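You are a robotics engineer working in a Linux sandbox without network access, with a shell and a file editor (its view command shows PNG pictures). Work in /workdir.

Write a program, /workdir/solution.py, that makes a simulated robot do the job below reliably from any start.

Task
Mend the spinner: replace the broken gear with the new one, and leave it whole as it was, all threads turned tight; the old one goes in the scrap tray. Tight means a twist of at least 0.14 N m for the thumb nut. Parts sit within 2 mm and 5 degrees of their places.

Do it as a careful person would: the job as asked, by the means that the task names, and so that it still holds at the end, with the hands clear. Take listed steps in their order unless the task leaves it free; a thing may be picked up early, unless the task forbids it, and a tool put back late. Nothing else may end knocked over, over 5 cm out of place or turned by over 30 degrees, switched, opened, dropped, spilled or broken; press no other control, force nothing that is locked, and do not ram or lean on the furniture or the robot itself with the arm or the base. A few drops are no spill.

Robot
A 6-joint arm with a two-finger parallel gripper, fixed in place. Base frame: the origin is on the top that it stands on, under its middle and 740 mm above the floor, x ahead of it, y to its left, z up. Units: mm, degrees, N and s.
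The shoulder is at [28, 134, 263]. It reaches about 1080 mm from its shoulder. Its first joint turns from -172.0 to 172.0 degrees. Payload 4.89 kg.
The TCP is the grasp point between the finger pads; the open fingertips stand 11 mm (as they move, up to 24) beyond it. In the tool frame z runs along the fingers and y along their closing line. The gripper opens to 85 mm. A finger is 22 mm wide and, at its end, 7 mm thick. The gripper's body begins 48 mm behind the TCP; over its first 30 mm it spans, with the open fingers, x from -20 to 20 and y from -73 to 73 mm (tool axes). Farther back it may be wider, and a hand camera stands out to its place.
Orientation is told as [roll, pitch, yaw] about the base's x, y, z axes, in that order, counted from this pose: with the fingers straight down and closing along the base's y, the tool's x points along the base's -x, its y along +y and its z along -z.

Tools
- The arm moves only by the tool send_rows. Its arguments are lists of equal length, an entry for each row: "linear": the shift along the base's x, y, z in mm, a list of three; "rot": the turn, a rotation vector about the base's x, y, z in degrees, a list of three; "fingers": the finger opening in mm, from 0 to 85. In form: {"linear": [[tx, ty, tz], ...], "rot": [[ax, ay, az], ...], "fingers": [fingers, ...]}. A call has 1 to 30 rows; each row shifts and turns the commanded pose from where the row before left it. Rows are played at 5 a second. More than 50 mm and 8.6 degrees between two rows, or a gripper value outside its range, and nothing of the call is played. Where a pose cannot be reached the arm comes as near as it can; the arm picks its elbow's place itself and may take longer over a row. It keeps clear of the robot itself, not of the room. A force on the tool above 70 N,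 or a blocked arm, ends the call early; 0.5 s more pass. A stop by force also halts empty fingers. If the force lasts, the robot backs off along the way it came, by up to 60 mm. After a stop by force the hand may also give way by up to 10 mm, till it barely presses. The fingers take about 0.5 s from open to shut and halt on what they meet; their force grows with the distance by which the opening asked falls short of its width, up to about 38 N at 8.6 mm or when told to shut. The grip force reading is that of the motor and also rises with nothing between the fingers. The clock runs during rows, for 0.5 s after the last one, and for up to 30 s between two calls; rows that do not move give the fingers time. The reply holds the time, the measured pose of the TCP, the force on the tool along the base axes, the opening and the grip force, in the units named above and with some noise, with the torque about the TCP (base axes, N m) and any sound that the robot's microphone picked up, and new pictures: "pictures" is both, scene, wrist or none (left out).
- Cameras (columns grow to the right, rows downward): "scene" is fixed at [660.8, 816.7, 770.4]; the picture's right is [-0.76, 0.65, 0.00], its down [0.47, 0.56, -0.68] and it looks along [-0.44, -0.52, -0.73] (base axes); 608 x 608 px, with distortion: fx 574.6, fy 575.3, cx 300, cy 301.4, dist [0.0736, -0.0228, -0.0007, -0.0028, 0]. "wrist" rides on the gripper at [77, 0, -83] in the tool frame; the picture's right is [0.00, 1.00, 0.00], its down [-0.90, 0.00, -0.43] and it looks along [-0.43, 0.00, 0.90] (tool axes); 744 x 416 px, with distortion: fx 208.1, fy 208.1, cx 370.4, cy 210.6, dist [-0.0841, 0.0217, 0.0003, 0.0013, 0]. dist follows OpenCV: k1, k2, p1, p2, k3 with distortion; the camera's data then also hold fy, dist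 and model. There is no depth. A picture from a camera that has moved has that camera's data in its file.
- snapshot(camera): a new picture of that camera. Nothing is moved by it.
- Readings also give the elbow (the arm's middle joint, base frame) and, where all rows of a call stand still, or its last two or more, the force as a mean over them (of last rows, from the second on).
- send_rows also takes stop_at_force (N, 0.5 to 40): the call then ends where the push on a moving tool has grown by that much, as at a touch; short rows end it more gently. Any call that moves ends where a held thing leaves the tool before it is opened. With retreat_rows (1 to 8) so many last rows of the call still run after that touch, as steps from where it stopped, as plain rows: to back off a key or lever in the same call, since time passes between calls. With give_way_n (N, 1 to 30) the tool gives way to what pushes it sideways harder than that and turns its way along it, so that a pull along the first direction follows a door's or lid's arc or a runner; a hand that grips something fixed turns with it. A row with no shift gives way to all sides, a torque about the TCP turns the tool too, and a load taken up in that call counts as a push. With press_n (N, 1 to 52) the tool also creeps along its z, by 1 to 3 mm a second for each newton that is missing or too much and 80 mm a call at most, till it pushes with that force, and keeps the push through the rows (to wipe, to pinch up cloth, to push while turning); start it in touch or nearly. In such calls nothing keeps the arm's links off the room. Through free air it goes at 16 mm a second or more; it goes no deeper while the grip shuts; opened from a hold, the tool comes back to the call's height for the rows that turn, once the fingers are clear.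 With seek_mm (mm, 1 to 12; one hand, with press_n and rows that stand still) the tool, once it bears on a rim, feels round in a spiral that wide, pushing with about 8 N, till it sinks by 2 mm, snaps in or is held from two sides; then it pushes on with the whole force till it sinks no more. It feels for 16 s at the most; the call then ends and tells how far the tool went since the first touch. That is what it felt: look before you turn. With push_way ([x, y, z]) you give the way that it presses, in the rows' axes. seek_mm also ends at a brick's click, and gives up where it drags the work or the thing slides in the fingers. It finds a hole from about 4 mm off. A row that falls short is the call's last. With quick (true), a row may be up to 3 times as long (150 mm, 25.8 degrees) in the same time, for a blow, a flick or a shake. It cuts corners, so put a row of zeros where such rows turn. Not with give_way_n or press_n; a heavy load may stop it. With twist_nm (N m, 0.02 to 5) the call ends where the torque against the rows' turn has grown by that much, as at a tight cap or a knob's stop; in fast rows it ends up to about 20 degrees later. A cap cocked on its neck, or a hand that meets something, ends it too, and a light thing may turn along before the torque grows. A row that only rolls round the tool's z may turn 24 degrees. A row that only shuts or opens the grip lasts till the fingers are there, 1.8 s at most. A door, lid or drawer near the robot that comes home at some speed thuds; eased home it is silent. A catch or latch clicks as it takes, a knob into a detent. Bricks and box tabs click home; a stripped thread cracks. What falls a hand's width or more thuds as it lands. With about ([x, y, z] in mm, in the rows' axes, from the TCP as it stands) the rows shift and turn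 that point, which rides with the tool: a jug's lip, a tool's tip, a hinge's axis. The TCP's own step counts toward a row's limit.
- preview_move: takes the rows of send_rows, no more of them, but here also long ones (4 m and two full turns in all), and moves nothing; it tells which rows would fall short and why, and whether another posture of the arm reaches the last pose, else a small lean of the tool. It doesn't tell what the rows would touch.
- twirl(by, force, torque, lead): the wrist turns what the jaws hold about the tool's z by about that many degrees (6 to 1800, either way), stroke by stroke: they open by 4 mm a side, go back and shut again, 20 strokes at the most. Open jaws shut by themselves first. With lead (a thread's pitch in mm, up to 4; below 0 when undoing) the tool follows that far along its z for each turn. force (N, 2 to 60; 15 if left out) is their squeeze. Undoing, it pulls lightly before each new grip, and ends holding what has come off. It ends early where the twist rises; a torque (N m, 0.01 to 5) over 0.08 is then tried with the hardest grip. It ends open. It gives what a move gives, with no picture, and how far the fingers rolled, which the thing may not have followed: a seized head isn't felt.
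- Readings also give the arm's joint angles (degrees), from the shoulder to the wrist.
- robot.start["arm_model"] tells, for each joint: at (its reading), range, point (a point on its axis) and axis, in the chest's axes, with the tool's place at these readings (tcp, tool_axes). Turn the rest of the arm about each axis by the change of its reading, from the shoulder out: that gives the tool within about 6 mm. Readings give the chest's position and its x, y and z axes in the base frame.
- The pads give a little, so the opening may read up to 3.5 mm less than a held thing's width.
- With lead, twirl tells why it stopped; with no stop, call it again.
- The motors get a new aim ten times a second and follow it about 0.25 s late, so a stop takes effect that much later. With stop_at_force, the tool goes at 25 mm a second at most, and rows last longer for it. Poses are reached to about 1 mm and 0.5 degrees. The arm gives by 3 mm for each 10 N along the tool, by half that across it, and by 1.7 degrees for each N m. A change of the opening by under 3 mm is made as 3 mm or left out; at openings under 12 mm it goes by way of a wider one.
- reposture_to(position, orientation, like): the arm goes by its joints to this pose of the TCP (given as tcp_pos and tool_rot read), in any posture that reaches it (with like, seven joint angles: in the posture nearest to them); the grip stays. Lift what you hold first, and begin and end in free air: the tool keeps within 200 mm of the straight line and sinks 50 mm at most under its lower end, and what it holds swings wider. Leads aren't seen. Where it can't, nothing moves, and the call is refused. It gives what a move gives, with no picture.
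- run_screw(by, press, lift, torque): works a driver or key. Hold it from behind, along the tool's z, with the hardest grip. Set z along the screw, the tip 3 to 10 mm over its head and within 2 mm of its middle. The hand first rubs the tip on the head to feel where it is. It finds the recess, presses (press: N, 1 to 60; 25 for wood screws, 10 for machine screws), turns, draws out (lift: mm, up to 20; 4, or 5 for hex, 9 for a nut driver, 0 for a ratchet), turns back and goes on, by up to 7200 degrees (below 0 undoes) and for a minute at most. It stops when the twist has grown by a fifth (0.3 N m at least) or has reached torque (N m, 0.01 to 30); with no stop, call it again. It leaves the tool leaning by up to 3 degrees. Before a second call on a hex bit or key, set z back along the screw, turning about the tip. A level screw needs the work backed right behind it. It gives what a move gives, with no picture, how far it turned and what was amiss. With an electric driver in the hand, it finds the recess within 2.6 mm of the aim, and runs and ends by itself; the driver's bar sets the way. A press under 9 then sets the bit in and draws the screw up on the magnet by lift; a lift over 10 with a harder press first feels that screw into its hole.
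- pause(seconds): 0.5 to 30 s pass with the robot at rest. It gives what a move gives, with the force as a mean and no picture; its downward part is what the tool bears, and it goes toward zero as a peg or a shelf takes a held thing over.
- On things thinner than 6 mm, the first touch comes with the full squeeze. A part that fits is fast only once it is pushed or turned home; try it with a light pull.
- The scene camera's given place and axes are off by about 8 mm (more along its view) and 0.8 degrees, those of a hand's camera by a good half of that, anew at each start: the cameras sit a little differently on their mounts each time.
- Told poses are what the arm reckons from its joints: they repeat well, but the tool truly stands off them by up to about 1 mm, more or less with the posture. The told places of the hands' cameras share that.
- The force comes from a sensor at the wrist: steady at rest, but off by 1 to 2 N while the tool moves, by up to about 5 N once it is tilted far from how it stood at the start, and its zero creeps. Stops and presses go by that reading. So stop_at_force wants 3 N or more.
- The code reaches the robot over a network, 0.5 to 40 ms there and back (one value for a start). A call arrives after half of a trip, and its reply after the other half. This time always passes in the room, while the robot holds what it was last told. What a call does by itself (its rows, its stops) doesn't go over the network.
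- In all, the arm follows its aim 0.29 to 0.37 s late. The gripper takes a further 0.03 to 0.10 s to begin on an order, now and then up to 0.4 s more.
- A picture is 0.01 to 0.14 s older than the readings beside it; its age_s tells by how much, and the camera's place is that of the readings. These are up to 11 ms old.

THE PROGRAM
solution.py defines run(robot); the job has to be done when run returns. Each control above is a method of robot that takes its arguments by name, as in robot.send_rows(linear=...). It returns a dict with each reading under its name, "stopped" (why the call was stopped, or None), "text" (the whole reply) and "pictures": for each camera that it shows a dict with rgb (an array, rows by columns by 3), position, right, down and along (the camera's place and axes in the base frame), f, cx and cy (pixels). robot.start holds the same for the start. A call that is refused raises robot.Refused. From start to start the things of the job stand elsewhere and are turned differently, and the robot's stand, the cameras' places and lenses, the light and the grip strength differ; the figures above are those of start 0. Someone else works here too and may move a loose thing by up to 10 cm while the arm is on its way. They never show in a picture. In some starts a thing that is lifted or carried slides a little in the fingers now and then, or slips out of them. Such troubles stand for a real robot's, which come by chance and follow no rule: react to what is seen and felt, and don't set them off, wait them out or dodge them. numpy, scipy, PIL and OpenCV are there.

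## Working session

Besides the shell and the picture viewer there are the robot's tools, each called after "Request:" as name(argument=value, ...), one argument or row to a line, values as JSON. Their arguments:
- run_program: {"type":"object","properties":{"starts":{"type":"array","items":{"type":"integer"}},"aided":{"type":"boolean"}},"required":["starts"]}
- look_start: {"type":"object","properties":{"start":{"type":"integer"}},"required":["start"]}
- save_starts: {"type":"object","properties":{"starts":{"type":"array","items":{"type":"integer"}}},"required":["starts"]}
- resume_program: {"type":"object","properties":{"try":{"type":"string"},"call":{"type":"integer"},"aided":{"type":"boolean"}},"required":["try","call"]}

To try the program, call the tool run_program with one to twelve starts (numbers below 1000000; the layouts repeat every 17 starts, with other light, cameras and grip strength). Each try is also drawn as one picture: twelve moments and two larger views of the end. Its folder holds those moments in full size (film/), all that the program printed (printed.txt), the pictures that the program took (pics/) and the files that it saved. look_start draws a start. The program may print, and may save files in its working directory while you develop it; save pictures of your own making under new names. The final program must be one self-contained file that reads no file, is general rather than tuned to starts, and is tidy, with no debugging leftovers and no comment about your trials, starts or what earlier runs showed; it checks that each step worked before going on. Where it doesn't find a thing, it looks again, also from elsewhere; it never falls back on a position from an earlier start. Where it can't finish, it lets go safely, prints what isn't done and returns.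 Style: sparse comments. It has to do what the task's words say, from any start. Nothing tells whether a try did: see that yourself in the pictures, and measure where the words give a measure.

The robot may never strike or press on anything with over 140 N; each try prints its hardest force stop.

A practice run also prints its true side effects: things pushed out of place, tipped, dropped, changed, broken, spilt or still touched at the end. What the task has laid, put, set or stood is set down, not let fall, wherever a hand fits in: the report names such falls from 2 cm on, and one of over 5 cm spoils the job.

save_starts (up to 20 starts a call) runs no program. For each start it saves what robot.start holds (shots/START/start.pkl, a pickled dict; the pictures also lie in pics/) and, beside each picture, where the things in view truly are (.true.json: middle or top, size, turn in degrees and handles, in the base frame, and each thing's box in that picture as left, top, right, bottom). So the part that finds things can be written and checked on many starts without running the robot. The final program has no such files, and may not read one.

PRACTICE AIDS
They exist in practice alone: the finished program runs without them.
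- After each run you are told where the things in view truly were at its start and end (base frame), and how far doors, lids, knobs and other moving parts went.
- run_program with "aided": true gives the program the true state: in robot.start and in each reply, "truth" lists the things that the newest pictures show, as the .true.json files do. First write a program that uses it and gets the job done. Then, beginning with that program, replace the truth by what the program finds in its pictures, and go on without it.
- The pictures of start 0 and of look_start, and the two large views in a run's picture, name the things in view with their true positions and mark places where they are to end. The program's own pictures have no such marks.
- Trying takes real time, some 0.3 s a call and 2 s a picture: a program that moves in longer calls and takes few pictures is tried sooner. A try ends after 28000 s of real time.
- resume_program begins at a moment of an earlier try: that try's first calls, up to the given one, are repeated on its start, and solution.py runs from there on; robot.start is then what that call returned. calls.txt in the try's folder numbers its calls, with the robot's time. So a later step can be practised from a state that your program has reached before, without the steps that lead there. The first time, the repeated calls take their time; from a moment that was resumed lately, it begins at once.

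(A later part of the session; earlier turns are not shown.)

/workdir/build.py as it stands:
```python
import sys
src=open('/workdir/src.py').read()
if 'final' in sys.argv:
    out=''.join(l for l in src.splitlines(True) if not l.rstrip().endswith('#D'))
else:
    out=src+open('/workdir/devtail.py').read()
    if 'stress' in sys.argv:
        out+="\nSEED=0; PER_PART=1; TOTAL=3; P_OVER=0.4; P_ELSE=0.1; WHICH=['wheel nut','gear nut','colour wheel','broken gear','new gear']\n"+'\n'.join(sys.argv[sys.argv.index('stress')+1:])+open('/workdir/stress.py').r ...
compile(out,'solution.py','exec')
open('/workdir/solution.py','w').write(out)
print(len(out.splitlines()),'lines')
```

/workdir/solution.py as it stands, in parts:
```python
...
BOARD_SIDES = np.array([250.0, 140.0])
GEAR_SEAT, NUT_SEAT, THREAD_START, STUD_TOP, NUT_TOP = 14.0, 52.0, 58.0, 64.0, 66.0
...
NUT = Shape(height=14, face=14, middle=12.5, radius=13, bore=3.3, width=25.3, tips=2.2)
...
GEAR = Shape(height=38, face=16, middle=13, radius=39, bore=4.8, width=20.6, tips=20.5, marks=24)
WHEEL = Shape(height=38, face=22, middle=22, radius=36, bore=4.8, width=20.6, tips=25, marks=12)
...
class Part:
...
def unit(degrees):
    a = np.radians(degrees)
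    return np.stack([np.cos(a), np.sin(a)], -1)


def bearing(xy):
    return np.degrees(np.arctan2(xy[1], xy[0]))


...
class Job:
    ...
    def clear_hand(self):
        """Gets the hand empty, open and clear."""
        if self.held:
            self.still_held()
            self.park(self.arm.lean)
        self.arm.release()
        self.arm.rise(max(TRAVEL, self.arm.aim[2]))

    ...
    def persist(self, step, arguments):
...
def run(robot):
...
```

```bash
cd /workdir && cat > mk_resume.py <<'E'
import sys,subprocess
subprocess.run(['python3','build.py'])
from t_nut import *
a,J=job('026_start1054')
tail='''
def _run(robot):
    job=Job(robot); A=np.array
    job.correction=A(%r); job.axles=A(%r); way=bearing(job.axles[2]-job.axles[0]); job.heading=way; job.front=unit(way-90)
    job.board=job.axles[1]-15*unit(way)+5*job.front,BOARD_SIDES,way
    job.table_colour=A(%r,np.float32); job.wood_saturation=%r; job.leaflet=(A(%r),%r)
    ax=job.axles
    job.parts=[Part('wheel nut',NUT,'brass',A([18.,689.])),Part('gear nut',NUT,'brass',A([162.,528.]),astray=True),Part('colour wheel',WHEEL,'rainbow',ax[2],GEAR_SEAT),Part('broken gear',GEAR,'white',A([299.,256.]),4.),Part('new gear',GEAR,'orange',ax[1],GEAR_SEAT)]
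    job.clear_hand()
    job.persist(job.fasten,(job.parts[1],ax[1]))
    print('ok')
'''%(J.correction.tolist(),J.axles.tolist(),J.table_colour.tolist(),float(J.wood_saturation),J.leaflet[0].tolist(),float(J.leaflet[1]))
open('solution.py','a').write(tail)
E
python3 mk_resume.py && tail -12 solution.py | cut -c1-160
```

```text
1267 lines
    pickle.dump(_LOG, open('log.pkl', 'wb'))

def _run(robot):
    job=Job(robot); A=np.array
    job.correction=A([2.8, 3.81, 5.03, 0.09, 0.35, -0.4]); job.axles=A([[130.34, 476.02], [130.2, 548.48], [130.13, 603.09]]); way=bearing(job.axles[2]-job.axle
    job.board=job.axles[1]-15*unit(way)+5*job.front,BOARD_SIDES,way
    job.table_colour=A([0.7556582689285278, 0.6190028190612793, 0.6405675411224365],np.float32); job.wood_saturation=0.5606732368469238; job.leaflet=(A([25.0530
    ax=job.axles
    job.parts=[Part('wheel nut',NUT,'brass',A([18.,689.])),Part('gear nut',NUT,'brass',A([162.,528.]),astray=True),Part('colour wheel',WHEEL,'rainbow',ax[2],GEA
    job.clear_hand()
    job.persist(job.fasten,(job.parts[1],ax[1]))
    print('ok')
```

Request:
resume_program(
  try="026_start1054",
  call=297,
  aided=true,
)

```text
start 1054: the program ran to its end; ended at 982 s after 183 calls; force stops 0; side effects: none; picture: runs/028_start1054/film.png
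truly, at the start (base frame, mm): crank gear middle [130.0, 475.0, 33.0], turned 90.0 degrees; new gear middle [277.0, 539.0, 19.0], turned -7.0 degrees; colour wheel middle [130.0, 603.0, 33.0], turned 90.0 degrees; thumb nut middle [130.0, 475.0, 59.0], turned 90.0 degrees; thumb nut middle [130.0, 548.0, 59.0], turned 90.0 degrees; thumb nut middle [130.0, 603.0, 59.0], turned 90.0 degrees; broken gear middle [130.0, 548.0, 33.0], turned 90.0 degrees; scrap tray top [299.0, 256.0, 4.0], turned -174.0 degrees; scrap tray middle [299.0, 256.0, 15.0], turned -174.0 degrees
truly, at the end (base frame, mm): crank gear middle [130.0, 475.0, 33.0], turned 91.0 degrees; new gear middle [130.0, 548.0, 33.0], turned -1.0 degrees; colour wheel middle [130.0, 603.0, 33.0], turned 90.0 degrees; thumb nut middle [130.0, 475.0, 59.0], turned 90.0 degrees; thumb nut middle [130.0, 548.0, 59.0], turned 72.0 degrees; thumb nut middle [18.0, 689.0, 7.0], turned 15.0 degrees; broken gear middle [299.0, 256.0, 23.0], turned 90.0 degrees; scrap tray top [299.0, 256.0, 4.0], turned -174.0 degrees; leaflet middle [-86.0, 438.0, 133.0], turned 84.0 degrees; scrap tray middle [299.0, 256.0, 15.0], turned -174.0 degrees
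ok
```

```bash
cd /workdir && grep "# " runs/028_start1054/trace.txt | grep -v "# hole" | cut -c1-150 | head -60
```

```text
   # search gear nut [199.91 611.91] 0.29
   # search gear nut [ 28.07 673.3 ] 0.20
   # search gear nut [-37.9  451.07] 0.23
   # search gear nut [202.11 610.18] 0.48
   # search gear nut [199.02 606.09] 0.23
   # search gear nut [194.11 610.74] 0.33
   # search gear nut [ 33.83 692.46] 0.17
   # search gear nut [ 56.58 595.32] 0.10
   # search gear nut [201.11 613.39] 0.42
   # search gear nut [199.02 606.3 ] 0.21
   # search gear nut [202.04 610.  ] 0.45
   # search gear nut [195.95 607.91] 0.24
   # search gear nut [201.91 612.91] 0.28
   # search gear nut [195.82 607.82] 0.20
   # measured gear nut [197.87 609.31] foot 10.00 tilt 30.00 0.00 score 0.86
   # TRUE [130.0, 475.0, 59.0] tilt 0 z[52.0, 66.0]; [200.0, 609.0, 25.0] tilt 90 z[7.0, 43.0]; [18.0, 689.0, 7.0] tilt 0 z[0.0, 14.0]
   # stance Grip(yaw=np.float64(0.0946887758224193), lean=0, shift=0) room 5.00
   # spot [-111.68  348.3 ] -inf 30.59
   # spot [-111.8   418.29] -inf 34.41
   # spot [ 74.08 700.29] -99.30 85.44
   # spot [ 44.43 372.3 ] -44.41 56.00
   # spot [ 38.55 332.3 ] -20.88 87.13
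   # hold gear nut [ -0.16  -0.14 -12.9 ]
   # set down True -0.00
   # search gear nut [ 37.43 332.37] 0.59
   # side [12.49 36.22] 23.66
   # measured gear nut [ 38.23 335.28] foot -3.50 tilt 90.00 -90.35 score 1.88
   # TRUE [130.0, 475.0, 59.0] tilt 0 z[52.0, 66.0]; [38.0, 336.0, 13.0] tilt 90 z[-6.0, 31.0]; [18.0, 689.0, 7.0] tilt 0 z[0.0, 14.0]
   # stance Grip(yaw=np.float64(120.09468877582242), lean=0, shift=0) room 5.00
   # spot [270.27 508.71] -0.00 84.00
   # hold gear nut [ -0.03   0.01 -11.9 ]
   # set down True -0.10
   # search gear nut [270.96 505.56] 0.60
   # side [12.64 35.86] 24.23
   # measured gear nut [272.31 508.26] foot -5.00 tilt 90.00 -122.13 score 1.81
   # TRUE [130.0, 475.0, 59.0] tilt 0 z[52.0, 66.0]; [273.0, 509.0, 13.0] tilt 90 z[-5.0, 31.0]; [18.0, 689.0, 7.0] tilt 0 z[0.0, 14.0]
   # stance Grip(yaw=np.float64(60.09468877582242), lean=0, shift=0) room 5.00
   # spot [270.37 448.71] -0.00 82.00
   # hold gear nut [  0.24  -0.17 -11.8 ]
   # set down True 0.00
   # search gear nut [266.04 445.49] 0.59
   # side [12.47 34.03] 23.23
   # measured gear nut [266.14 448.83] foot -5.00 tilt 90.00 -90.46 score 1.78
   # TRUE [130.0, 475.0, 59.0] tilt 0 z[52.0, 66.0]; [266.0, 450.0, 13.0] tilt 90 z[-5.0, 31.0]; [18.0, 689.0, 7.0] tilt 0 z[0.0, 14.0]
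   # stance Grip(yaw=np.float64(90.09468877582242), lean=0, shift=0) room 5.00
   # hold gear nut [  4.55   0.37 -20.49]
   # search gear nut [265.93 423.46] 0.99
   # measured gear nut [265.93 423.76] foot -3.50 tilt 0.00 -90.46 score 3.11
   # TRUE [130.0, 475.0, 59.0] tilt 0 z[52.0, 66.0]; [265.0, 423.0, 7.0] tilt 0 z[0.0, 14.0]; [18.0, 689.0, 7.0] tilt 0 z[0.0, 14.0]
   # stance Grip(yaw=np.float64(90.09468877582242), lean=0, shift=0) room 5.00
   # far edge 12.60
   # hold gear nut [  0.11   0.07 -12.4 ]
   # nut at 57.40 [-0.15  0.21]
   # tight 2147.50 [0.06 0.11 0.15 0.19 0.21 0.2  0.19 0.2  0.25]
```

```bash
cd /workdir && python3 build.py final && md5sum solution.py && cp solution.py final_v7.py
```

```text
1209 lines
fd42b88a36bfef271617cb714f8398ad  solution.py
```

Request:
run_program(
  starts=[2006,2007,2008,2009,2010,2011,2012,2013,2014,2015,2016,2017],
)

```text
start 2006: the program ran to its end; ended at 682 s after 332 calls; force stops 0; side effects: none; picture: runs/029_start2006/film.png
truly, at the start (base frame, mm): crank gear middle [130.0, 475.0, 33.0], turned 90.0 degrees; new gear middle [277.0, 539.0, 19.0], turned -7.0 degrees; colour wheel middle [130.0, 603.0, 33.0], turned 90.0 degrees; thumb nut middle [130.0, 475.0, 59.0], turned 90.0 degrees; thumb nut middle [130.0, 548.0, 59.0], turned 90.0 degrees; thumb nut middle [130.0, 603.0, 59.0], turned 90.0 degrees; broken gear middle [130.0, 548.0, 33.0], turned 90.0 degrees; scrap tray top [299.0, 256.0, 4.0], turned -174.0 degrees; scrap tray middle [299.0, 256.0, 15.0], turned -174.0 degrees
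truly, at the end (base frame, mm): crank gear middle [130.0, 475.0, 33.0], turned 90.0 degrees; new gear middle [130.0, 548.0, 33.0], turned -1.0 degrees; colour wheel middle [130.0, 603.0, 33.0], turned 90.0 degrees; thumb nut middle [130.0, 475.0, 59.0], turned 90.0 degrees; thumb nut middle [130.0, 548.0, 59.0], turned 47.0 degrees; thumb nut middle [130.0, 603.0, 59.0], turned 14.0 degrees; broken gear middle [300.0, 255.0, 23.0], turned 83.0 degrees; scrap tray top [299.0, 256.0, 4.0], turned -174.0 degrees; leaflet middle [-86.0, 438.0, 133.0], turned 84.0 degrees; scrap tray middle [299.0, 256.0, 15.0], turned -174.0 degrees
The spinner is mended.

start 2007: the program ran to its end; ended at 695 s after 320 calls; force stops 0; side effects: none; picture: runs/029_start2007/film.png
truly, at the start (base frame, mm): crank gear middle [428.0, 386.0, 33.0], turned 45.0 degrees; new gear middle [452.0, 214.0, 19.0], turned -66.0 degrees; colour wheel middle [518.0, 476.0, 33.0], turned 45.0 degrees; thumb nut middle [428.0, 386.0, 59.0], turned 45.0 degrees; thumb nut middle [479.0, 437.0, 59.0], turned 45.0 degrees; thumb nut middle [518.0, 476.0, 59.0], turned 45.0 degrees; broken gear middle [479.0, 437.0, 33.0], turned 45.0 degrees; scrap tray top [240.0, 269.0, 4.0], turned 49.0 degrees; leaflet middle [132.0, 445.0, 133.0], turned 42.0 degrees; scrap tray middle [240.0, 269.0, 15.0], turned 49.0 degrees
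truly, at the end (base frame, mm): crank gear middle [428.0, 385.0, 33.0], turned 45.0 degrees; new gear middle [479.0, 437.0, 33.0], turned -44.0 degrees; colour wheel middle [518.0, 476.0, 33.0], turned 45.0 degrees; thumb nut middle [428.0, 386.0, 59.0], turned 45.0 degrees; thumb nut middle [479.0, 437.0, 59.0], turned -28.0 degrees; thumb nut middle [518.0, 476.0, 59.0], turned -32.0 degrees; broken gear middle [240.0, 268.0, 23.0], turned 45.0 degrees; scrap tray top [240.0, 269.0, 4.0], turned 49.0 degrees; scrap tray middle [240.0, 269.0, 15.0], turned 49.0 degrees; leaflet middle [132.0, 445.0, 133.0], turned 42.0 degrees
The spinner is mended.

start 2008: the program ran to its end; ended at 668 s after 315 calls; force stops 0; side effects: none; picture: runs/029_start2008/film.png
truly, at the start (base frame, mm): crank gear middle [130.0, 575.0, 33.0], turned 90.0 degrees; new gear middle [255.0, 363.0, 19.0], turned -115.0 degrees; colour wheel middle [130.0, 703.0, 33.0], turned 90.0 degrees; thumb nut middle [130.0, 575.0, 59.0], turned 90.0 degrees; thumb nut middle [130.0, 648.0, 59.0], turned 90.0 degrees; thumb nut middle [130.0, 703.0, 59.0], turned 90.0 degrees; broken gear middle [130.0, 648.0, 33.0], turned 90.0 degrees; scrap tray top [80.0, 360.0, 4.0], turned 94.0 degrees; scrap tray middle [80.0, 360.0, 15.0], turned 94.0 degrees
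truly, at the end (base frame, mm): crank gear middle [130.0, 575.0, 33.0], turned 90.0 degrees; new gear middle [130.0, 648.0, 33.0], turned -119.0 degrees; colour wheel middle [130.0, 703.0, 33.0], turned 90.0 degrees; thumb nut middle [130.0, 575.0, 59.0], turned 90.0 degrees; thumb nut middle [130.0, 648.0, 59.0], turned 17.0 degrees; thumb nut middle [130.0, 703.0, 59.0], turned 19.0 degrees; broken gear middle [79.0, 360.0, 23.0], turned 90.0 degrees; scrap tray top [80.0, 360.0, 4.0], turned 94.0 degrees; leaflet middle [-177.0, 503.0, 133.0], turned 80.0 degrees; scrap tray middle [80.0, 360.0, 15.0], turned 94.0 degrees
The spinner is mended.

start 2009: the program ran to its end; ended at 733 s after 350 calls; force stops 0; side effects: none; picture: runs/029_start2009/film.png
truly, at the start (base frame, mm): crank gear middle [180.0, 575.0, 33.0], turned 90.0 degrees; new gear middle [267.0, 421.0, 19.0], turned -50.0 degrees; colour wheel middle [180.0, 703.0, 33.0], turned 90.0 degrees; thumb nut middle [180.0, 575.0, 59.0], turned 90.0 degrees; thumb nut middle [180.0, 648.0, 59.0], turned 90.0 degrees; thumb nut middle [180.0, 703.0, 59.0], turned 90.0 degrees; broken gear middle [180.0, 648.0, 33.0], turned 90.0 degrees; scrap tray top [130.0, 360.0, 4.0], turned 94.0 degrees; scrap tray middle [130.0, 360.0, 15.0], turned 94.0 degrees; leaflet middle [-84.0, 413.0, 133.0], turned 84.0 degrees
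truly, at the end (base frame, mm): crank gear middle [180.0, 575.0, 33.0], turned 90.0 degrees; new gear middle [180.0, 648.0, 33.0], turned -29.0 degrees; colour wheel middle [180.0, 703.0, 33.0], turned 90.0 degrees; thumb nut middle [180.0, 575.0, 59.0], turned 90.0 degrees; thumb nut middle [180.0, 648.0, 59.0], turned 38.0 degrees; thumb nut middle [180.0, 703.0, 59.0], turned 30.0 degrees; broken gear middle [130.0, 360.0, 23.0], turned 90.0 degrees; scrap tray top [130.0, 360.0, 4.0], turned 94.0 degrees; scrap tray middle [130.0, 360.0, 15.0], turned 94.0 degrees; leaflet middle [-84.0, 413.0, 133.0], turned 84.0 degrees
The spinner is mended.

start 2010: the program ran to its end; ended at 659 s after 314 calls; force stops 0; side effects: none; picture: runs/029_start2010/film.png
truly, at the start (base frame, mm): crank gear middle [80.0, 575.0, 33.0], turned 90.0 degrees; new gear middle [214.0, 440.0, 19.0], turned -89.0 degrees; colour wheel middle [80.0, 703.0, 33.0], turned 90.0 degrees; thumb nut middle [80.0, 575.0, 59.0], turned 90.0 degrees; thumb nut middle [80.0, 648.0, 59.0], turned 90.0 degrees; thumb nut middle [80.0, 703.0, 59.0], turned 90.0 degrees; broken gear middle [80.0, 648.0, 33.0], turned 90.0 degrees; scrap tray top [30.0, 360.0, 4.0], turned 94.0 degrees; scrap tray middle [30.0, 360.0, 15.0], turned 94.0 degrees; leaflet middle [-223.0, 554.0, 133.0], turned 97.0 degrees
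truly, at the end (base frame, mm): crank gear middle [80.0, 575.0, 33.0], turned 90.0 degrees; new gear middle [80.0, 648.0, 33.0], turned -90.0 degrees; colour wheel middle [80.0, 703.0, 33.0], turned 90.0 degrees; thumb nut middle [80.0, 575.0, 59.0], turned 90.0 degrees; thumb nut middle [80.0, 648.0, 59.0], turned 19.0 degrees; thumb nut middle [80.0, 703.0, 59.0], turned 19.0 degrees; broken gear middle [29.0, 359.0, 23.0], turned 90.0 degrees; scrap tray top [30.0, 360.0, 4.0], turned 94.0 degrees; leaflet middle [-223.0, 554.0, 133.0], turned 97.0 degrees; scrap tray middle [30.0, 360.0, 15.0], turned 94.0 degrees
The spinner is mended.

start 2011: the program ran to its end; ended at 698 s after 335 calls; force stops 0; side effects: none; picture: runs/029_start2011/film.png
truly, at the start (base frame, mm): crank gear middle [80.0, 575.0, 33.0], turned 90.0 degrees; new gear middle [222.0, 450.0, 19.0], turned 145.0 degrees; colour wheel middle [80.0, 703.0, 33.0], turned 90.0 degrees; thumb nut middle [80.0, 575.0, 59.0], turned 90.0 degrees; thumb nut middle [80.0, 648.0, 59.0], turned 90.0 degrees; thumb nut middle [80.0, 703.0, 59.0], turned 90.0 degrees; broken gear middle [80.0, 648.0, 33.0], turned 90.0 degrees; scrap tray top [30.0, 360.0, 4.0], turned 94.0 degrees; scrap tray middle [30.0, 360.0, 15.0], turned 94.0 degrees; leaflet middle [-214.0, 515.0, 133.0], turned 86.0 degrees
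truly, at the end (base frame, mm): crank gear middle [80.0, 575.0, 33.0], turned 90.0 degrees; new gear middle [80.0, 648.0, 33.0], turned 150.0 degrees; colour wheel middle [80.0, 703.0, 33.0], turned 90.0 degrees; thumb nut middle [80.0, 575.0, 59.0], turned 90.0 degrees; thumb nut middle [80.0, 648.0, 59.0], turned 19.0 degrees; thumb nut middle [80.0, 703.0, 59.0], turned 14.0 degrees; broken gear middle [30.0, 360.0, 23.0], turned 89.0 degrees; scrap tray top [30.0, 360.0, 4.0], turned 94.0 degrees; leaflet middle [-214.0, 515.0, 133.0], turned 86.0 degrees; scrap tray middle [30.0, 360.0, 15.0], turned 94.0 degrees
The spinner is mended.

start 2012: the program ran to its end; ended at 811 s after 387 calls; force stops 0; side effects: none; picture: runs/029_start2012/film.png
truly, at the start (base frame, mm): crank gear middle [130.0, 575.0, 33.0], turned 90.0 degrees; new gear middle [227.0, 435.0, 19.0], turned -116.0 degrees; colour wheel middle [130.0, 703.0, 33.0], turned 90.0 degrees; thumb nut middle [130.0, 575.0, 59.0], turned 90.0 degrees; thumb nut middle [130.0, 648.0, 59.0], turned 90.0 degrees; thumb nut middle [130.0, 703.0, 59.0], turned 90.0 degrees; broken gear middle [130.0, 648.0, 33.0], turned 90.0 degrees; scrap tray top [80.0, 360.0, 4.0], turned 94.0 degrees; scrap tray middle [80.0, 360.0, 15.0], turned 94.0 degrees; leaflet middle [-167.0, 416.0, 133.0], turned 82.0 degrees
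truly, at the end (base frame, mm): crank gear middle [130.0, 575.0, 33.0], turned 90.0 degrees; new gear middle [130.0, 648.0, 33.0], turned -120.0 degrees; colour wheel middle [130.0, 703.0, 33.0], turned 91.0 degrees; thumb nut middle [130.0, 575.0, 59.0], turned 90.0 degrees; thumb nut middle [130.0, 648.0, 59.0], turned 13.0 degrees; thumb nut middle [130.0, 703.0, 59.0], turned -104.0 degrees; broken gear middle [80.0, 359.0, 23.0], turned 86.0 degrees; scrap tray top [80.0, 360.0, 4.0], turned 94.0 degrees; scrap tray middle [80.0, 360.0, 15.0], turned 94.0 degrees; leaflet middle [-167.0, 416.0, 133.0], turned 82.0 degrees
The spinner is mended.

start 2013: the program ran to its end; ended at 663 s after 325 calls; force stops 0; side effects: none; picture: runs/029_start2013/film.png
truly, at the start (base frame, mm): crank gear middle [80.0, 575.0, 33.0], turned 90.0 degrees; new gear middle [167.0, 322.0, 19.0], turned 150.0 degrees; colour wheel middle [80.0, 703.0, 33.0], turned 90.0 degrees; thumb nut middle [80.0, 575.0, 59.0], turned 90.0 degrees; thumb nut middle [80.0, 648.0, 59.0], turned 90.0 degrees; thumb nut middle [80.0, 703.0, 59.0], turned 90.0 degrees; broken gear middle [80.0, 648.0, 33.0], turned 90.0 degrees; scrap tray top [30.0, 360.0, 4.0], turned 94.0 degrees; scrap tray middle [30.0, 360.0, 15.0], turned 94.0 degrees; leaflet middle [-183.0, 426.0, 133.0], turned 95.0 degrees
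truly, at the end (base frame, mm): crank gear middle [80.0, 575.0, 33.0], turned 90.0 degrees; new gear middle [80.0, 648.0, 33.0], turned 150.0 degrees; colour wheel middle [80.0, 703.0, 33.0], turned 90.0 degrees; thumb nut middle [80.0, 575.0, 59.0], turned 90.0 degrees; thumb nut middle [80.0, 648.0, 59.0], turned 14.0 degrees; thumb nut middle [80.0, 703.0, 59.0], turned 15.0 degrees; broken gear middle [30.0, 360.0, 23.0], turned 90.0 degrees; scrap tray top [30.0, 360.0, 4.0], turned 94.0 degrees; leaflet middle [-183.0, 426.0, 133.0], turned 95.0 degrees; scrap tray middle [30.0, 360.0, 15.0], turned 94.0 degrees
The spinner is mended.

start 2014: the program ran to its end; ended at 643 s after 310 calls; force stops 0; side effects: none; picture: runs/029_start2014/film.png
truly, at the start (base frame, mm): crank gear middle [492.0, -322.0, 33.0], turned -45.0 degrees; new gear middle [314.0, -345.0, 19.0], turned 173.0 degrees; colour wheel middle [582.0, -412.0, 33.0], turned -45.0 degrees; thumb nut middle [492.0, -322.0, 59.0], turned -45.0 degrees; thumb nut middle [543.0, -373.0, 59.0], turned -45.0 degrees; thumb nut middle [582.0, -412.0, 59.0], turned -45.0 degrees; broken gear middle [543.0, -373.0, 33.0], turned -45.0 degrees; scrap tray top [375.0, -134.0, 4.0], turned -41.0 degrees; leaflet middle [621.0, -14.0, 133.0], turned -37.0 degrees; scrap tray middle [375.0, -134.0, 15.0], turned -41.0 degrees
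truly, at the end (base frame, mm): crank gear middle [492.0, -322.0, 33.0], turned -45.0 degrees; new gear middle [543.0, -373.0, 33.0], turned -164.0 degrees; colour wheel middle [582.0, -412.0, 33.0], turned -45.0 degrees; thumb nut middle [492.0, -322.0, 59.0], turned -45.0 degrees; thumb nut middle [543.0, -373.0, 59.0], turned -117.0 degrees; thumb nut middle [582.0, -412.0, 59.0], turned -118.0 degrees; broken gear middle [374.0, -135.0, 23.0], turned -45.0 degrees; scrap tray top [375.0, -134.0, 4.0], turned -41.0 degrees; scrap tray middle [375.0, -134.0, 15.0], turned -41.0 degrees; leaflet middle [621.0, -14.0, 133.0], turned -37.0 degrees
The spinner is mended.

start 2015: the program ran to its end; ended at 700 s after 369 calls; force stops 0; side effects: none; picture: runs/029_start2015/film.png
truly, at the start (base frame, mm): crank gear middle [315.0, -428.0, 33.0], turned -45.0 degrees; new gear middle [64.0, -337.0, 19.0], turned 104.0 degrees; colour wheel middle [405.0, -518.0, 33.0], turned -45.0 degrees; thumb nut middle [315.0, -428.0, 59.0], turned -45.0 degrees; thumb nut middle [366.0, -479.0, 59.0], turned -45.0 degrees; thumb nut middle [405.0, -518.0, 59.0], turned -45.0 degrees; broken gear middle [366.0, -479.0, 33.0], turned -45.0 degrees; scrap tray top [198.0, -240.0, 4.0], turned -41.0 degrees
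truly, at the end (base frame, mm): crank gear middle [315.0, -428.0, 33.0], turned -45.0 degrees; new gear middle [367.0, -480.0, 33.0], turned 105.0 degrees; colour wheel middle [405.0, -518.0, 33.0], turned -45.0 degrees; thumb nut middle [315.0, -428.0, 59.0], turned -45.0 degrees; thumb nut middle [366.0, -479.0, 59.0], turned -95.0 degrees; thumb nut middle [405.0, -518.0, 59.0], turned -97.0 degrees; broken gear middle [197.0, -240.0, 23.0], turned -45.0 degrees; scrap tray top [198.0, -240.0, 4.0], turned -41.0 degrees; leaflet middle [446.0, -179.0, 133.0], turned -34.0 degrees; scrap tray middle [198.0, -240.0, 15.0], turned -41.0 degrees
The spinner is mended.

start 2016: the program ran to its end; ended at 720 s after 352 calls; force stops 0; side effects: none; picture: runs/029_start2016/film.png
truly, at the start (base frame, mm): crank gear middle [492.0, -322.0, 33.0], turned -45.0 degrees; new gear middle [276.0, -248.0, 19.0], turned -60.0 degrees; colour wheel middle [582.0, -412.0, 33.0], turned -45.0 degrees; thumb nut middle [492.0, -322.0, 59.0], turned -45.0 degrees; thumb nut middle [543.0, -373.0, 59.0], turned -45.0 degrees; thumb nut middle [582.0, -412.0, 59.0], turned -45.0 degrees; broken gear middle [543.0, -373.0, 33.0], turned -45.0 degrees; scrap tray top [375.0, -134.0, 4.0], turned -41.0 degrees; leaflet middle [591.0, -40.0, 133.0], turned -57.0 degrees; scrap tray middle [375.0, -134.0, 15.0], turned -41.0 degrees
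truly, at the end (base frame, mm): crank gear middle [492.0, -322.0, 33.0], turned -45.0 degrees; new gear middle [543.0, -373.0, 33.0], turned -44.0 degrees; colour wheel middle [582.0, -412.0, 33.0], turned -45.0 degrees; thumb nut middle [492.0, -322.0, 59.0], turned -45.0 degrees; thumb nut middle [543.0, -373.0, 59.0], turned -115.0 degrees; thumb nut middle [582.0, -412.0, 59.0], turned -121.0 degrees; broken gear middle [375.0, -135.0, 23.0], turned -45.0 degrees; scrap tray top [375.0, -134.0, 4.0], turned -41.0 degrees; leaflet middle [591.0, -40.0, 133.0], turned -57.0 degrees; scrap tray middle [375.0, -134.0, 15.0], turned -41.0 degrees
The spinner is mended.

start 2017: the program ran to its end; ended at 692 s after 319 calls; force stops 0; side effects: none; picture: runs/029_start2017/film.png
truly, at the start (base frame, mm): crank gear middle [80.0, 575.0, 33.0], turned 90.0 degrees; new gear middle [219.0, 389.0, 19.0], turned 86.0 degrees; colour wheel middle [80.0, 703.0, 33.0], turned 90.0 degrees; thumb nut middle [80.0, 575.0, 59.0], turned 90.0 degrees; thumb nut middle [80.0, 648.0, 59.0], turned 90.0 degrees; thumb nut middle [80.0, 703.0, 59.0], turned 90.0 degrees; broken gear middle [80.0, 648.0, 33.0], turned 90.0 degrees; scrap tray top [30.0, 360.0, 4.0], turned 94.0 degrees; leaflet middle [-219.0, 439.0, 133.0], turned 105.0 degrees
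truly, at the end (base frame, mm): crank gear middle [80.0, 575.0, 33.0], turned 90.0 degrees; new gear middle [80.0, 648.0, 33.0], turned 90.0 degrees; colour wheel middle [80.0, 703.0, 33.0], turned 90.0 degrees; thumb nut middle [80.0, 575.0, 59.0], turned 90.0 degrees; thumb nut middle [80.0, 648.0, 59.0], turned 19.0 degrees; thumb nut middle [80.0, 703.0, 59.0], turned 15.0 degrees; broken gear middle [30.0, 360.0, 23.0], turned 90.0 degrees; scrap tray top [30.0, 360.0, 4.0], turned 94.0 degrees; scrap tray middle [30.0, 360.0, 15.0], turned 94.0 degrees; leaflet middle [-219.0, 439.0, 133.0], turned 105.0 degrees
The spinner is mended.
```

View /workdir/runs/029_start2012/film.png

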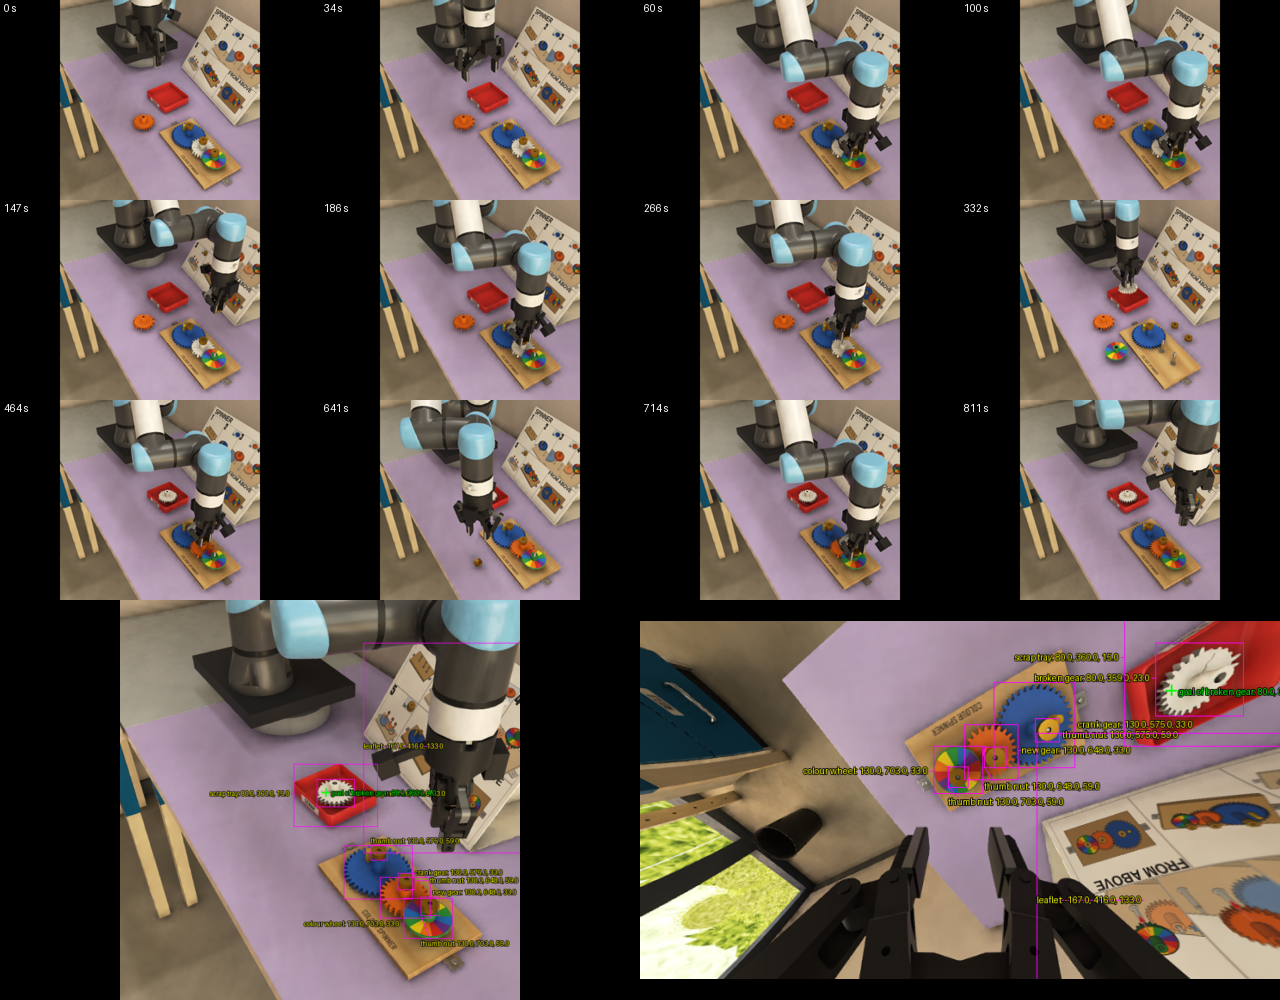

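```bash
cd /workdir; ls runs/029_start2012 runs/029_start2012/film | head -40; ls runs/029_start2012/pics | wc -l; head -3 runs/029_start2012/calls.txt; grep -v "s send_rows$\|s preview_move$" runs/029_*/calls.txt | head; for d in runs/029_*; do echo $d $(ls $d/pics/*.png | wc -l); done
```

```text
runs/029_start2012:
calls.txt
film
film.png
pics
printed.txt
solution.py

runs/029_start2012/film:
00_0s.png
01_34s.png
02_60s.png
03_100s.png
04_147s.png
05_186s.png
06_266s.png
07_332s.png
08_464s.png
09_641s.png
10_714s.png
11_811s.png
126
1 1.7 s send_rows
2 2.0 s preview_move
3 6.8 s send_rows
runs/029_start2006 54
runs/029_start2007 47
runs/029_start2008 46
runs/029_start2009 51
runs/029_start2010 46
runs/029_start2011 52
runs/029_start2012 63
runs/029_start2013 46
runs/029_start2014 46
runs/029_start2015 51
runs/029_start2016 58
runs/029_start2017 46
```

Request:
run_program(
  starts=[2018,2019,2020,2021,2022,2023,2024,2025,2026,2032,2033,2038],
)

```text
start 2018: the program ran to its end; ended at 698 s after 322 calls; force stops 0; side effects: none; picture: runs/030_start2018/film.png
truly, at the start (base frame, mm): crank gear middle [80.0, 575.0, 33.0], turned 90.0 degrees; new gear middle [216.0, 419.0, 19.0], turned 0.0 degrees; colour wheel middle [80.0, 703.0, 33.0], turned 90.0 degrees; thumb nut middle [80.0, 575.0, 59.0], turned 90.0 degrees; thumb nut middle [80.0, 648.0, 59.0], turned 90.0 degrees; thumb nut middle [80.0, 703.0, 59.0], turned 90.0 degrees; broken gear middle [80.0, 648.0, 33.0], turned 90.0 degrees; scrap tray top [30.0, 360.0, 4.0], turned 94.0 degrees; leaflet middle [-204.0, 437.0, 133.0], turned 99.0 degrees; scrap tray middle [30.0, 360.0, 15.0], turned 94.0 degrees
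truly, at the end (base frame, mm): crank gear middle [80.0, 575.0, 33.0], turned 90.0 degrees; new gear middle [80.0, 648.0, 33.0], turned 0.0 degrees; colour wheel middle [80.0, 703.0, 33.0], turned 90.0 degrees; thumb nut middle [80.0, 575.0, 59.0], turned 90.0 degrees; thumb nut middle [80.0, 648.0, 59.0], turned 21.0 degrees; thumb nut middle [80.0, 703.0, 59.0], turned 17.0 degrees; broken gear middle [30.0, 359.0, 23.0], turned 90.0 degrees; scrap tray top [30.0, 360.0, 4.0], turned 94.0 degrees; leaflet middle [-204.0, 437.0, 133.0], turned 99.0 degrees; scrap tray middle [30.0, 360.0, 15.0], turned 94.0 degrees
The spinner is mended.

start 2019: the program ran to its end; ended at 691 s after 321 calls; force stops 0; side effects: none; picture: runs/030_start2019/film.png
truly, at the start (base frame, mm): crank gear middle [80.0, 575.0, 33.0], turned 90.0 degrees; new gear middle [199.0, 366.0, 19.0], turned -87.0 degrees; colour wheel middle [80.0, 703.0, 33.0], turned 90.0 degrees; thumb nut middle [80.0, 575.0, 59.0], turned 90.0 degrees; thumb nut middle [80.0, 648.0, 59.0], turned 90.0 degrees; thumb nut middle [80.0, 703.0, 59.0], turned 90.0 degrees; broken gear middle [80.0, 648.0, 33.0], turned 90.0 degrees; scrap tray top [30.0, 360.0, 4.0], turned 94.0 degrees
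truly, at the end (base frame, mm): crank gear middle [80.0, 575.0, 33.0], turned 90.0 degrees; new gear middle [80.0, 648.0, 33.0], turned -90.0 degrees; colour wheel middle [80.0, 703.0, 33.0], turned 90.0 degrees; thumb nut middle [80.0, 575.0, 59.0], turned 90.0 degrees; thumb nut middle [80.0, 648.0, 59.0], turned 20.0 degrees; thumb nut middle [80.0, 703.0, 59.0], turned 20.0 degrees; broken gear middle [29.0, 359.0, 23.0], turned 90.0 degrees; scrap tray top [30.0, 360.0, 4.0], turned 94.0 degrees; leaflet middle [-236.0, 579.0, 133.0], turned 93.0 degrees; scrap tray middle [30.0, 360.0, 15.0], turned 94.0 degrees
The spinner is mended.

start 2020: the program ran to its end; ended at 703 s after 330 calls; force stops 0; side effects: none; picture: runs/030_start2020/film.png
truly, at the start (base frame, mm): crank gear middle [80.0, 575.0, 33.0], turned 90.0 degrees; new gear middle [163.0, 374.0, 19.0], turned -70.0 degrees; colour wheel middle [80.0, 703.0, 33.0], turned 90.0 degrees; thumb nut middle [80.0, 575.0, 59.0], turned 90.0 degrees; thumb nut middle [80.0, 648.0, 59.0], turned 90.0 degrees; thumb nut middle [80.0, 703.0, 59.0], turned 90.0 degrees; broken gear middle [80.0, 648.0, 33.0], turned 90.0 degrees; scrap tray top [30.0, 360.0, 4.0], turned 94.0 degrees
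truly, at the end (base frame, mm): crank gear middle [80.0, 575.0, 33.0], turned 90.0 degrees; new gear middle [80.0, 648.0, 33.0], turned -61.0 degrees; colour wheel middle [80.0, 703.0, 33.0], turned 90.0 degrees; thumb nut middle [80.0, 575.0, 59.0], turned 90.0 degrees; thumb nut middle [80.0, 648.0, 59.0], turned 15.0 degrees; thumb nut middle [80.0, 703.0, 59.0], turned 22.0 degrees; broken gear middle [30.0, 359.0, 23.0], turned 90.0 degrees; scrap tray top [30.0, 360.0, 4.0], turned 94.0 degrees; scrap tray middle [30.0, 360.0, 15.0], turned 94.0 degrees; leaflet middle [-211.0, 441.0, 133.0], turned 104.0 degrees
The spinner is mended.

start 2021: the program ran to its end; ended at 672 s after 321 calls; force stops 0; side effects: none; picture: runs/030_start2021/film.png
truly, at the start (base frame, mm): crank gear middle [30.0, 575.0, 33.0], turned 90.0 degrees; new gear middle [194.0, 330.0, 19.0], turned 118.0 degrees; colour wheel middle [30.0, 703.0, 33.0], turned 90.0 degrees; thumb nut middle [30.0, 575.0, 59.0], turned 90.0 degrees; thumb nut middle [30.0, 648.0, 59.0], turned 90.0 degrees; thumb nut middle [30.0, 703.0, 59.0], turned 90.0 degrees; broken gear middle [30.0, 648.0, 33.0], turned 90.0 degrees; scrap tray top [31.0, 402.0, 4.0], turned -70.0 degrees; scrap tray middle [31.0, 402.0, 15.0], turned -70.0 degrees
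truly, at the end (base frame, mm): crank gear middle [30.0, 575.0, 33.0], turned 90.0 degrees; new gear middle [30.0, 648.0, 33.0], turned 120.0 degrees; colour wheel middle [30.0, 703.0, 33.0], turned 90.0 degrees; thumb nut middle [30.0, 575.0, 59.0], turned 90.0 degrees; thumb nut middle [30.0, 648.0, 59.0], turned 17.0 degrees; thumb nut middle [30.0, 703.0, 59.0], turned 17.0 degrees; broken gear middle [31.0, 401.0, 23.0], turned 90.0 degrees; scrap tray top [31.0, 402.0, 4.0], turned -70.0 degrees; leaflet middle [-252.0, 505.0, 133.0], turned 82.0 degrees; scrap tray middle [31.0, 402.0, 15.0], turned -70.0 degrees
The spinner is mended.

start 2022: the program ran to its end; ended at 655 s after 319 calls; force stops 0; side effects: none; picture: runs/030_start2022/film.png
truly, at the start (base frame, mm): crank gear middle [130.0, 575.0, 33.0], turned 90.0 degrees; new gear middle [241.0, 387.0, 19.0], turned -79.0 degrees; colour wheel middle [130.0, 703.0, 33.0], turned 90.0 degrees; thumb nut middle [130.0, 575.0, 59.0], turned 90.0 degrees; thumb nut middle [130.0, 648.0, 59.0], turned 90.0 degrees; thumb nut middle [130.0, 703.0, 59.0], turned 90.0 degrees; broken gear middle [130.0, 648.0, 33.0], turned 90.0 degrees; scrap tray top [80.0, 360.0, 4.0], turned 94.0 degrees; scrap tray middle [80.0, 360.0, 15.0], turned 94.0 degrees; leaflet middle [-129.0, 592.0, 133.0], turned 99.0 degrees
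truly, at the end (base frame, mm): crank gear middle [130.0, 575.0, 33.0], turned 90.0 degrees; new gear middle [130.0, 648.0, 33.0], turned -60.0 degrees; colour wheel middle [130.0, 703.0, 33.0], turned 90.0 degrees; thumb nut middle [130.0, 575.0, 59.0], turned 90.0 degrees; thumb nut middle [130.0, 648.0, 59.0], turned 16.0 degrees; thumb nut middle [130.0, 703.0, 59.0], turned 18.0 degrees; broken gear middle [80.0, 360.0, 23.0], turned 90.0 degrees; scrap tray top [80.0, 360.0, 4.0], turned 94.0 degrees; leaflet middle [-129.0, 592.0, 133.0], turned 99.0 degrees; scrap tray middle [80.0, 360.0, 15.0], turned 94.0 degrees
The spinner is mended.

start 2023: the program ran to its end; ended at 745 s after 357 calls; force stops 0; side effects: none; picture: runs/030_start2023/film.png
truly, at the start (base frame, mm): crank gear middle [130.0, 475.0, 33.0], turned 90.0 degrees; new gear middle [277.0, 539.0, 19.0], turned -7.0 degrees; colour wheel middle [130.0, 603.0, 33.0], turned 90.0 degrees; thumb nut middle [130.0, 475.0, 59.0], turned 90.0 degrees; thumb nut middle [130.0, 548.0, 59.0], turned 90.0 degrees; thumb nut middle [130.0, 603.0, 59.0], turned 90.0 degrees; broken gear middle [130.0, 548.0, 33.0], turned 90.0 degrees; scrap tray top [299.0, 256.0, 4.0], turned -174.0 degrees; leaflet middle [-86.0, 438.0, 133.0], turned 84.0 degrees
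truly, at the end (base frame, mm): crank gear middle [130.0, 475.0, 33.0], turned 90.0 degrees; new gear middle [130.0, 548.0, 33.0], turned -1.0 degrees; colour wheel middle [130.0, 603.0, 33.0], turned 90.0 degrees; thumb nut middle [130.0, 475.0, 59.0], turned 90.0 degrees; thumb nut middle [130.0, 548.0, 59.0], turned 31.0 degrees; thumb nut middle [130.0, 603.0, 59.0], turned 13.0 degrees; broken gear middle [299.0, 255.0, 23.0], turned 90.0 degrees; scrap tray top [299.0, 256.0, 4.0], turned -174.0 degrees; leaflet middle [-86.0, 438.0, 133.0], turned 84.0 degrees; scrap tray middle [299.0, 256.0, 15.0], turned -174.0 degrees
The spinner is mended.

start 2024: the program ran to its end; ended at 807 s after 381 calls; force stops 0; side effects: none; picture: runs/030_start2024/film.png
truly, at the start (base frame, mm): crank gear middle [428.0, 386.0, 33.0], turned 45.0 degrees; new gear middle [452.0, 214.0, 19.0], turned -66.0 degrees; colour wheel middle [518.0, 476.0, 33.0], turned 45.0 degrees; thumb nut middle [428.0, 386.0, 59.0], turned 45.0 degrees; thumb nut middle [479.0, 437.0, 59.0], turned 45.0 degrees; thumb nut middle [518.0, 476.0, 59.0], turned 45.0 degrees; broken gear middle [479.0, 437.0, 33.0], turned 45.0 degrees; scrap tray top [240.0, 269.0, 4.0], turned 49.0 degrees; leaflet middle [132.0, 445.0, 133.0], turned 42.0 degrees; scrap tray middle [240.0, 269.0, 15.0], turned 49.0 degrees
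truly, at the end (base frame, mm): crank gear middle [428.0, 386.0, 33.0], turned 45.0 degrees; new gear middle [479.0, 437.0, 33.0], turned -45.0 degrees; colour wheel middle [518.0, 476.0, 33.0], turned 45.0 degrees; thumb nut middle [428.0, 386.0, 59.0], turned 45.0 degrees; thumb nut middle [479.0, 437.0, 59.0], turned -29.0 degrees; thumb nut middle [518.0, 476.0, 59.0], turned -140.0 degrees; broken gear middle [240.0, 269.0, 23.0], turned 45.0 degrees; scrap tray top [240.0, 269.0, 4.0], turned 49.0 degrees; scrap tray middle [240.0, 269.0, 15.0], turned 49.0 degrees; leaflet middle [132.0, 445.0, 133.0], turned 42.0 degrees
The spinner is mended.

start 2025: the program ran to its end; ended at 705 s after 330 calls; force stops 0; side effects: none; picture: runs/030_start2025/film.png
truly, at the start (base frame, mm): crank gear middle [130.0, 575.0, 33.0], turned 90.0 degrees; new gear middle [255.0, 363.0, 19.0], turned -115.0 degrees; colour wheel middle [130.0, 703.0, 33.0], turned 90.0 degrees; thumb nut middle [130.0, 575.0, 59.0], turned 90.0 degrees; thumb nut middle [130.0, 648.0, 59.0], turned 90.0 degrees; thumb nut middle [130.0, 703.0, 59.0], turned 90.0 degrees; broken gear middle [130.0, 648.0, 33.0], turned 90.0 degrees; scrap tray top [80.0, 360.0, 4.0], turned 94.0 degrees; leaflet middle [-177.0, 503.0, 133.0], turned 80.0 degrees; scrap tray middle [80.0, 360.0, 15.0], turned 94.0 degrees
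truly, at the end (base frame, mm): crank gear middle [130.0, 575.0, 33.0], turned 90.0 degrees; new gear middle [130.0, 648.0, 33.0], turned -120.0 degrees; colour wheel middle [130.0, 703.0, 33.0], turned 90.0 degrees; thumb nut middle [130.0, 575.0, 59.0], turned 90.0 degrees; thumb nut middle [130.0, 648.0, 59.0], turned 17.0 degrees; thumb nut middle [130.0, 703.0, 59.0], turned 16.0 degrees; broken gear middle [80.0, 359.0, 23.0], turned 90.0 degrees; scrap tray top [80.0, 360.0, 4.0], turned 94.0 degrees; leaflet middle [-177.0, 503.0, 133.0], turned 80.0 degrees; scrap tray middle [80.0, 360.0, 15.0], turned 94.0 degrees
The spinner is mended.

start 2026: the program ran to its end; ended at 902 s after 439 calls; force stops 0; side effects: none; picture: runs/030_start2026/film.png
truly, at the start (base frame, mm): crank gear middle [180.0, 575.0, 33.0], turned 90.0 degrees; new gear middle [267.0, 421.0, 19.0], turned -50.0 degrees; colour wheel middle [180.0, 703.0, 33.0], turned 90.0 degrees; thumb nut middle [180.0, 575.0, 59.0], turned 90.0 degrees; thumb nut middle [180.0, 648.0, 59.0], turned 90.0 degrees; thumb nut middle [180.0, 703.0, 59.0], turned 90.0 degrees; broken gear middle [180.0, 648.0, 33.0], turned 90.0 degrees; scrap tray top [130.0, 360.0, 4.0], turned 94.0 degrees
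truly, at the end (base frame, mm): crank gear middle [180.0, 575.0, 33.0], turned 90.0 degrees; new gear middle [180.0, 648.0, 33.0], turned -30.0 degrees; colour wheel middle [180.0, 703.0, 33.0], turned 90.0 degrees; thumb nut middle [180.0, 575.0, 59.0], turned 90.0 degrees; thumb nut middle [180.0, 648.0, 59.0], turned -98.0 degrees; thumb nut middle [180.0, 703.0, 59.0], turned 38.0 degrees; broken gear middle [130.0, 360.0, 23.0], turned 90.0 degrees; scrap tray top [130.0, 360.0, 4.0], turned 94.0 degrees; scrap tray middle [130.0, 360.0, 15.0], turned 94.0 degrees; leaflet middle [-84.0, 413.0, 133.0], turned 84.0 degrees
The spinner is mended.

start 2032: the program ran to its end; ended at 768 s after 386 calls; force stops 0; side effects: none; picture: runs/030_start2032/film.png
truly, at the start (base frame, mm): crank gear middle [315.0, -428.0, 33.0], turned -45.0 degrees; new gear middle [64.0, -337.0, 19.0], turned 104.0 degrees; colour wheel middle [405.0, -518.0, 33.0], turned -45.0 degrees; thumb nut middle [315.0, -428.0, 59.0], turned -45.0 degrees; thumb nut middle [366.0, -479.0, 59.0], turned -45.0 degrees; thumb nut middle [405.0, -518.0, 59.0], turned -45.0 degrees; broken gear middle [366.0, -479.0, 33.0], turned -45.0 degrees; scrap tray top [198.0, -240.0, 4.0], turned -41.0 degrees; leaflet middle [446.0, -179.0, 133.0], turned -34.0 degrees; scrap tray middle [198.0, -240.0, 15.0], turned -41.0 degrees
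truly, at the end (base frame, mm): crank gear middle [315.0, -428.0, 33.0], turned -45.0 degrees; new gear middle [366.0, -479.0, 33.0], turned 105.0 degrees; colour wheel middle [405.0, -518.0, 33.0], turned -45.0 degrees; thumb nut middle [315.0, -428.0, 59.0], turned -45.0 degrees; thumb nut middle [366.0, -479.0, 59.0], turned -100.0 degrees; thumb nut middle [405.0, -518.0, 59.0], turned -99.0 degrees; broken gear middle [198.0, -239.0, 23.0], turned -39.0 degrees; scrap tray top [198.0, -240.0, 4.0], turned -41.0 degrees; leaflet middle [446.0, -179.0, 133.0], turned -34.0 degrees; scrap tray middle [198.0, -240.0, 15.0], turned -41.0 degrees
The spinner is mended.

start 2033: the program ran to its end; ended at 664 s after 311 calls; force stops 0; side effects: none; picture: runs/030_start2033/film.png
truly, at the start (base frame, mm): crank gear middle [492.0, -322.0, 33.0], turned -45.0 degrees; new gear middle [276.0, -248.0, 19.0], turned -60.0 degrees; colour wheel middle [582.0, -412.0, 33.0], turned -45.0 degrees; thumb nut middle [492.0, -322.0, 59.0], turned -45.0 degrees; thumb nut middle [543.0, -373.0, 59.0], turned -45.0 degrees; thumb nut middle [582.0, -412.0, 59.0], turned -45.0 degrees; broken gear middle [543.0, -373.0, 33.0], turned -45.0 degrees; scrap tray top [375.0, -134.0, 4.0], turned -41.0 degrees
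truly, at the end (base frame, mm): crank gear middle [492.0, -322.0, 33.0], turned -45.0 degrees; new gear middle [543.0, -373.0, 33.0], turned -45.0 degrees; colour wheel middle [582.0, -412.0, 33.0], turned -45.0 degrees; thumb nut middle [492.0, -322.0, 59.0], turned -45.0 degrees; thumb nut middle [543.0, -373.0, 59.0], turned -119.0 degrees; thumb nut middle [582.0, -412.0, 59.0], turned -118.0 degrees; broken gear middle [375.0, -134.0, 23.0], turned -45.0 degrees; scrap tray top [375.0, -134.0, 4.0], turned -41.0 degrees; leaflet middle [591.0, -40.0, 133.0], turned -57.0 degrees; scrap tray middle [375.0, -134.0, 15.0], turned -41.0 degrees
The spinner is mended.

start 2038: the program ran to its end; ended at 700 s after 334 calls; force stops 0; side effects: none; picture: runs/030_start2038/film.png
truly, at the start (base frame, mm): crank gear middle [30.0, 575.0, 33.0], turned 90.0 degrees; new gear middle [194.0, 330.0, 19.0], turned 118.0 degrees; colour wheel middle [30.0, 703.0, 33.0], turned 90.0 degrees; thumb nut middle [30.0, 575.0, 59.0], turned 90.0 degrees; thumb nut middle [30.0, 648.0, 59.0], turned 90.0 degrees; thumb nut middle [30.0, 703.0, 59.0], turned 90.0 degrees; broken gear middle [30.0, 648.0, 33.0], turned 90.0 degrees; scrap tray top [31.0, 402.0, 4.0], turned -70.0 degrees; leaflet middle [-252.0, 505.0, 133.0], turned 82.0 degrees; scrap tray middle [31.0, 402.0, 15.0], turned -70.0 degrees
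truly, at the end (base frame, mm): crank gear middle [30.0, 575.0, 33.0], turned 90.0 degrees; new gear middle [30.0, 648.0, 33.0], turned 120.0 degrees; colour wheel middle [30.0, 703.0, 33.0], turned 90.0 degrees; thumb nut middle [30.0, 575.0, 59.0], turned 90.0 degrees; thumb nut middle [30.0, 648.0, 59.0], turned 16.0 degrees; thumb nut middle [30.0, 703.0, 59.0], turned 15.0 degrees; broken gear middle [31.0, 401.0, 23.0], turned 90.0 degrees; scrap tray top [31.0, 402.0, 4.0], turned -70.0 degrees; leaflet middle [-252.0, 505.0, 133.0], turned 82.0 degrees; scrap tray middle [31.0, 402.0, 15.0], turned -70.0 degrees
The spinner is mended.
```

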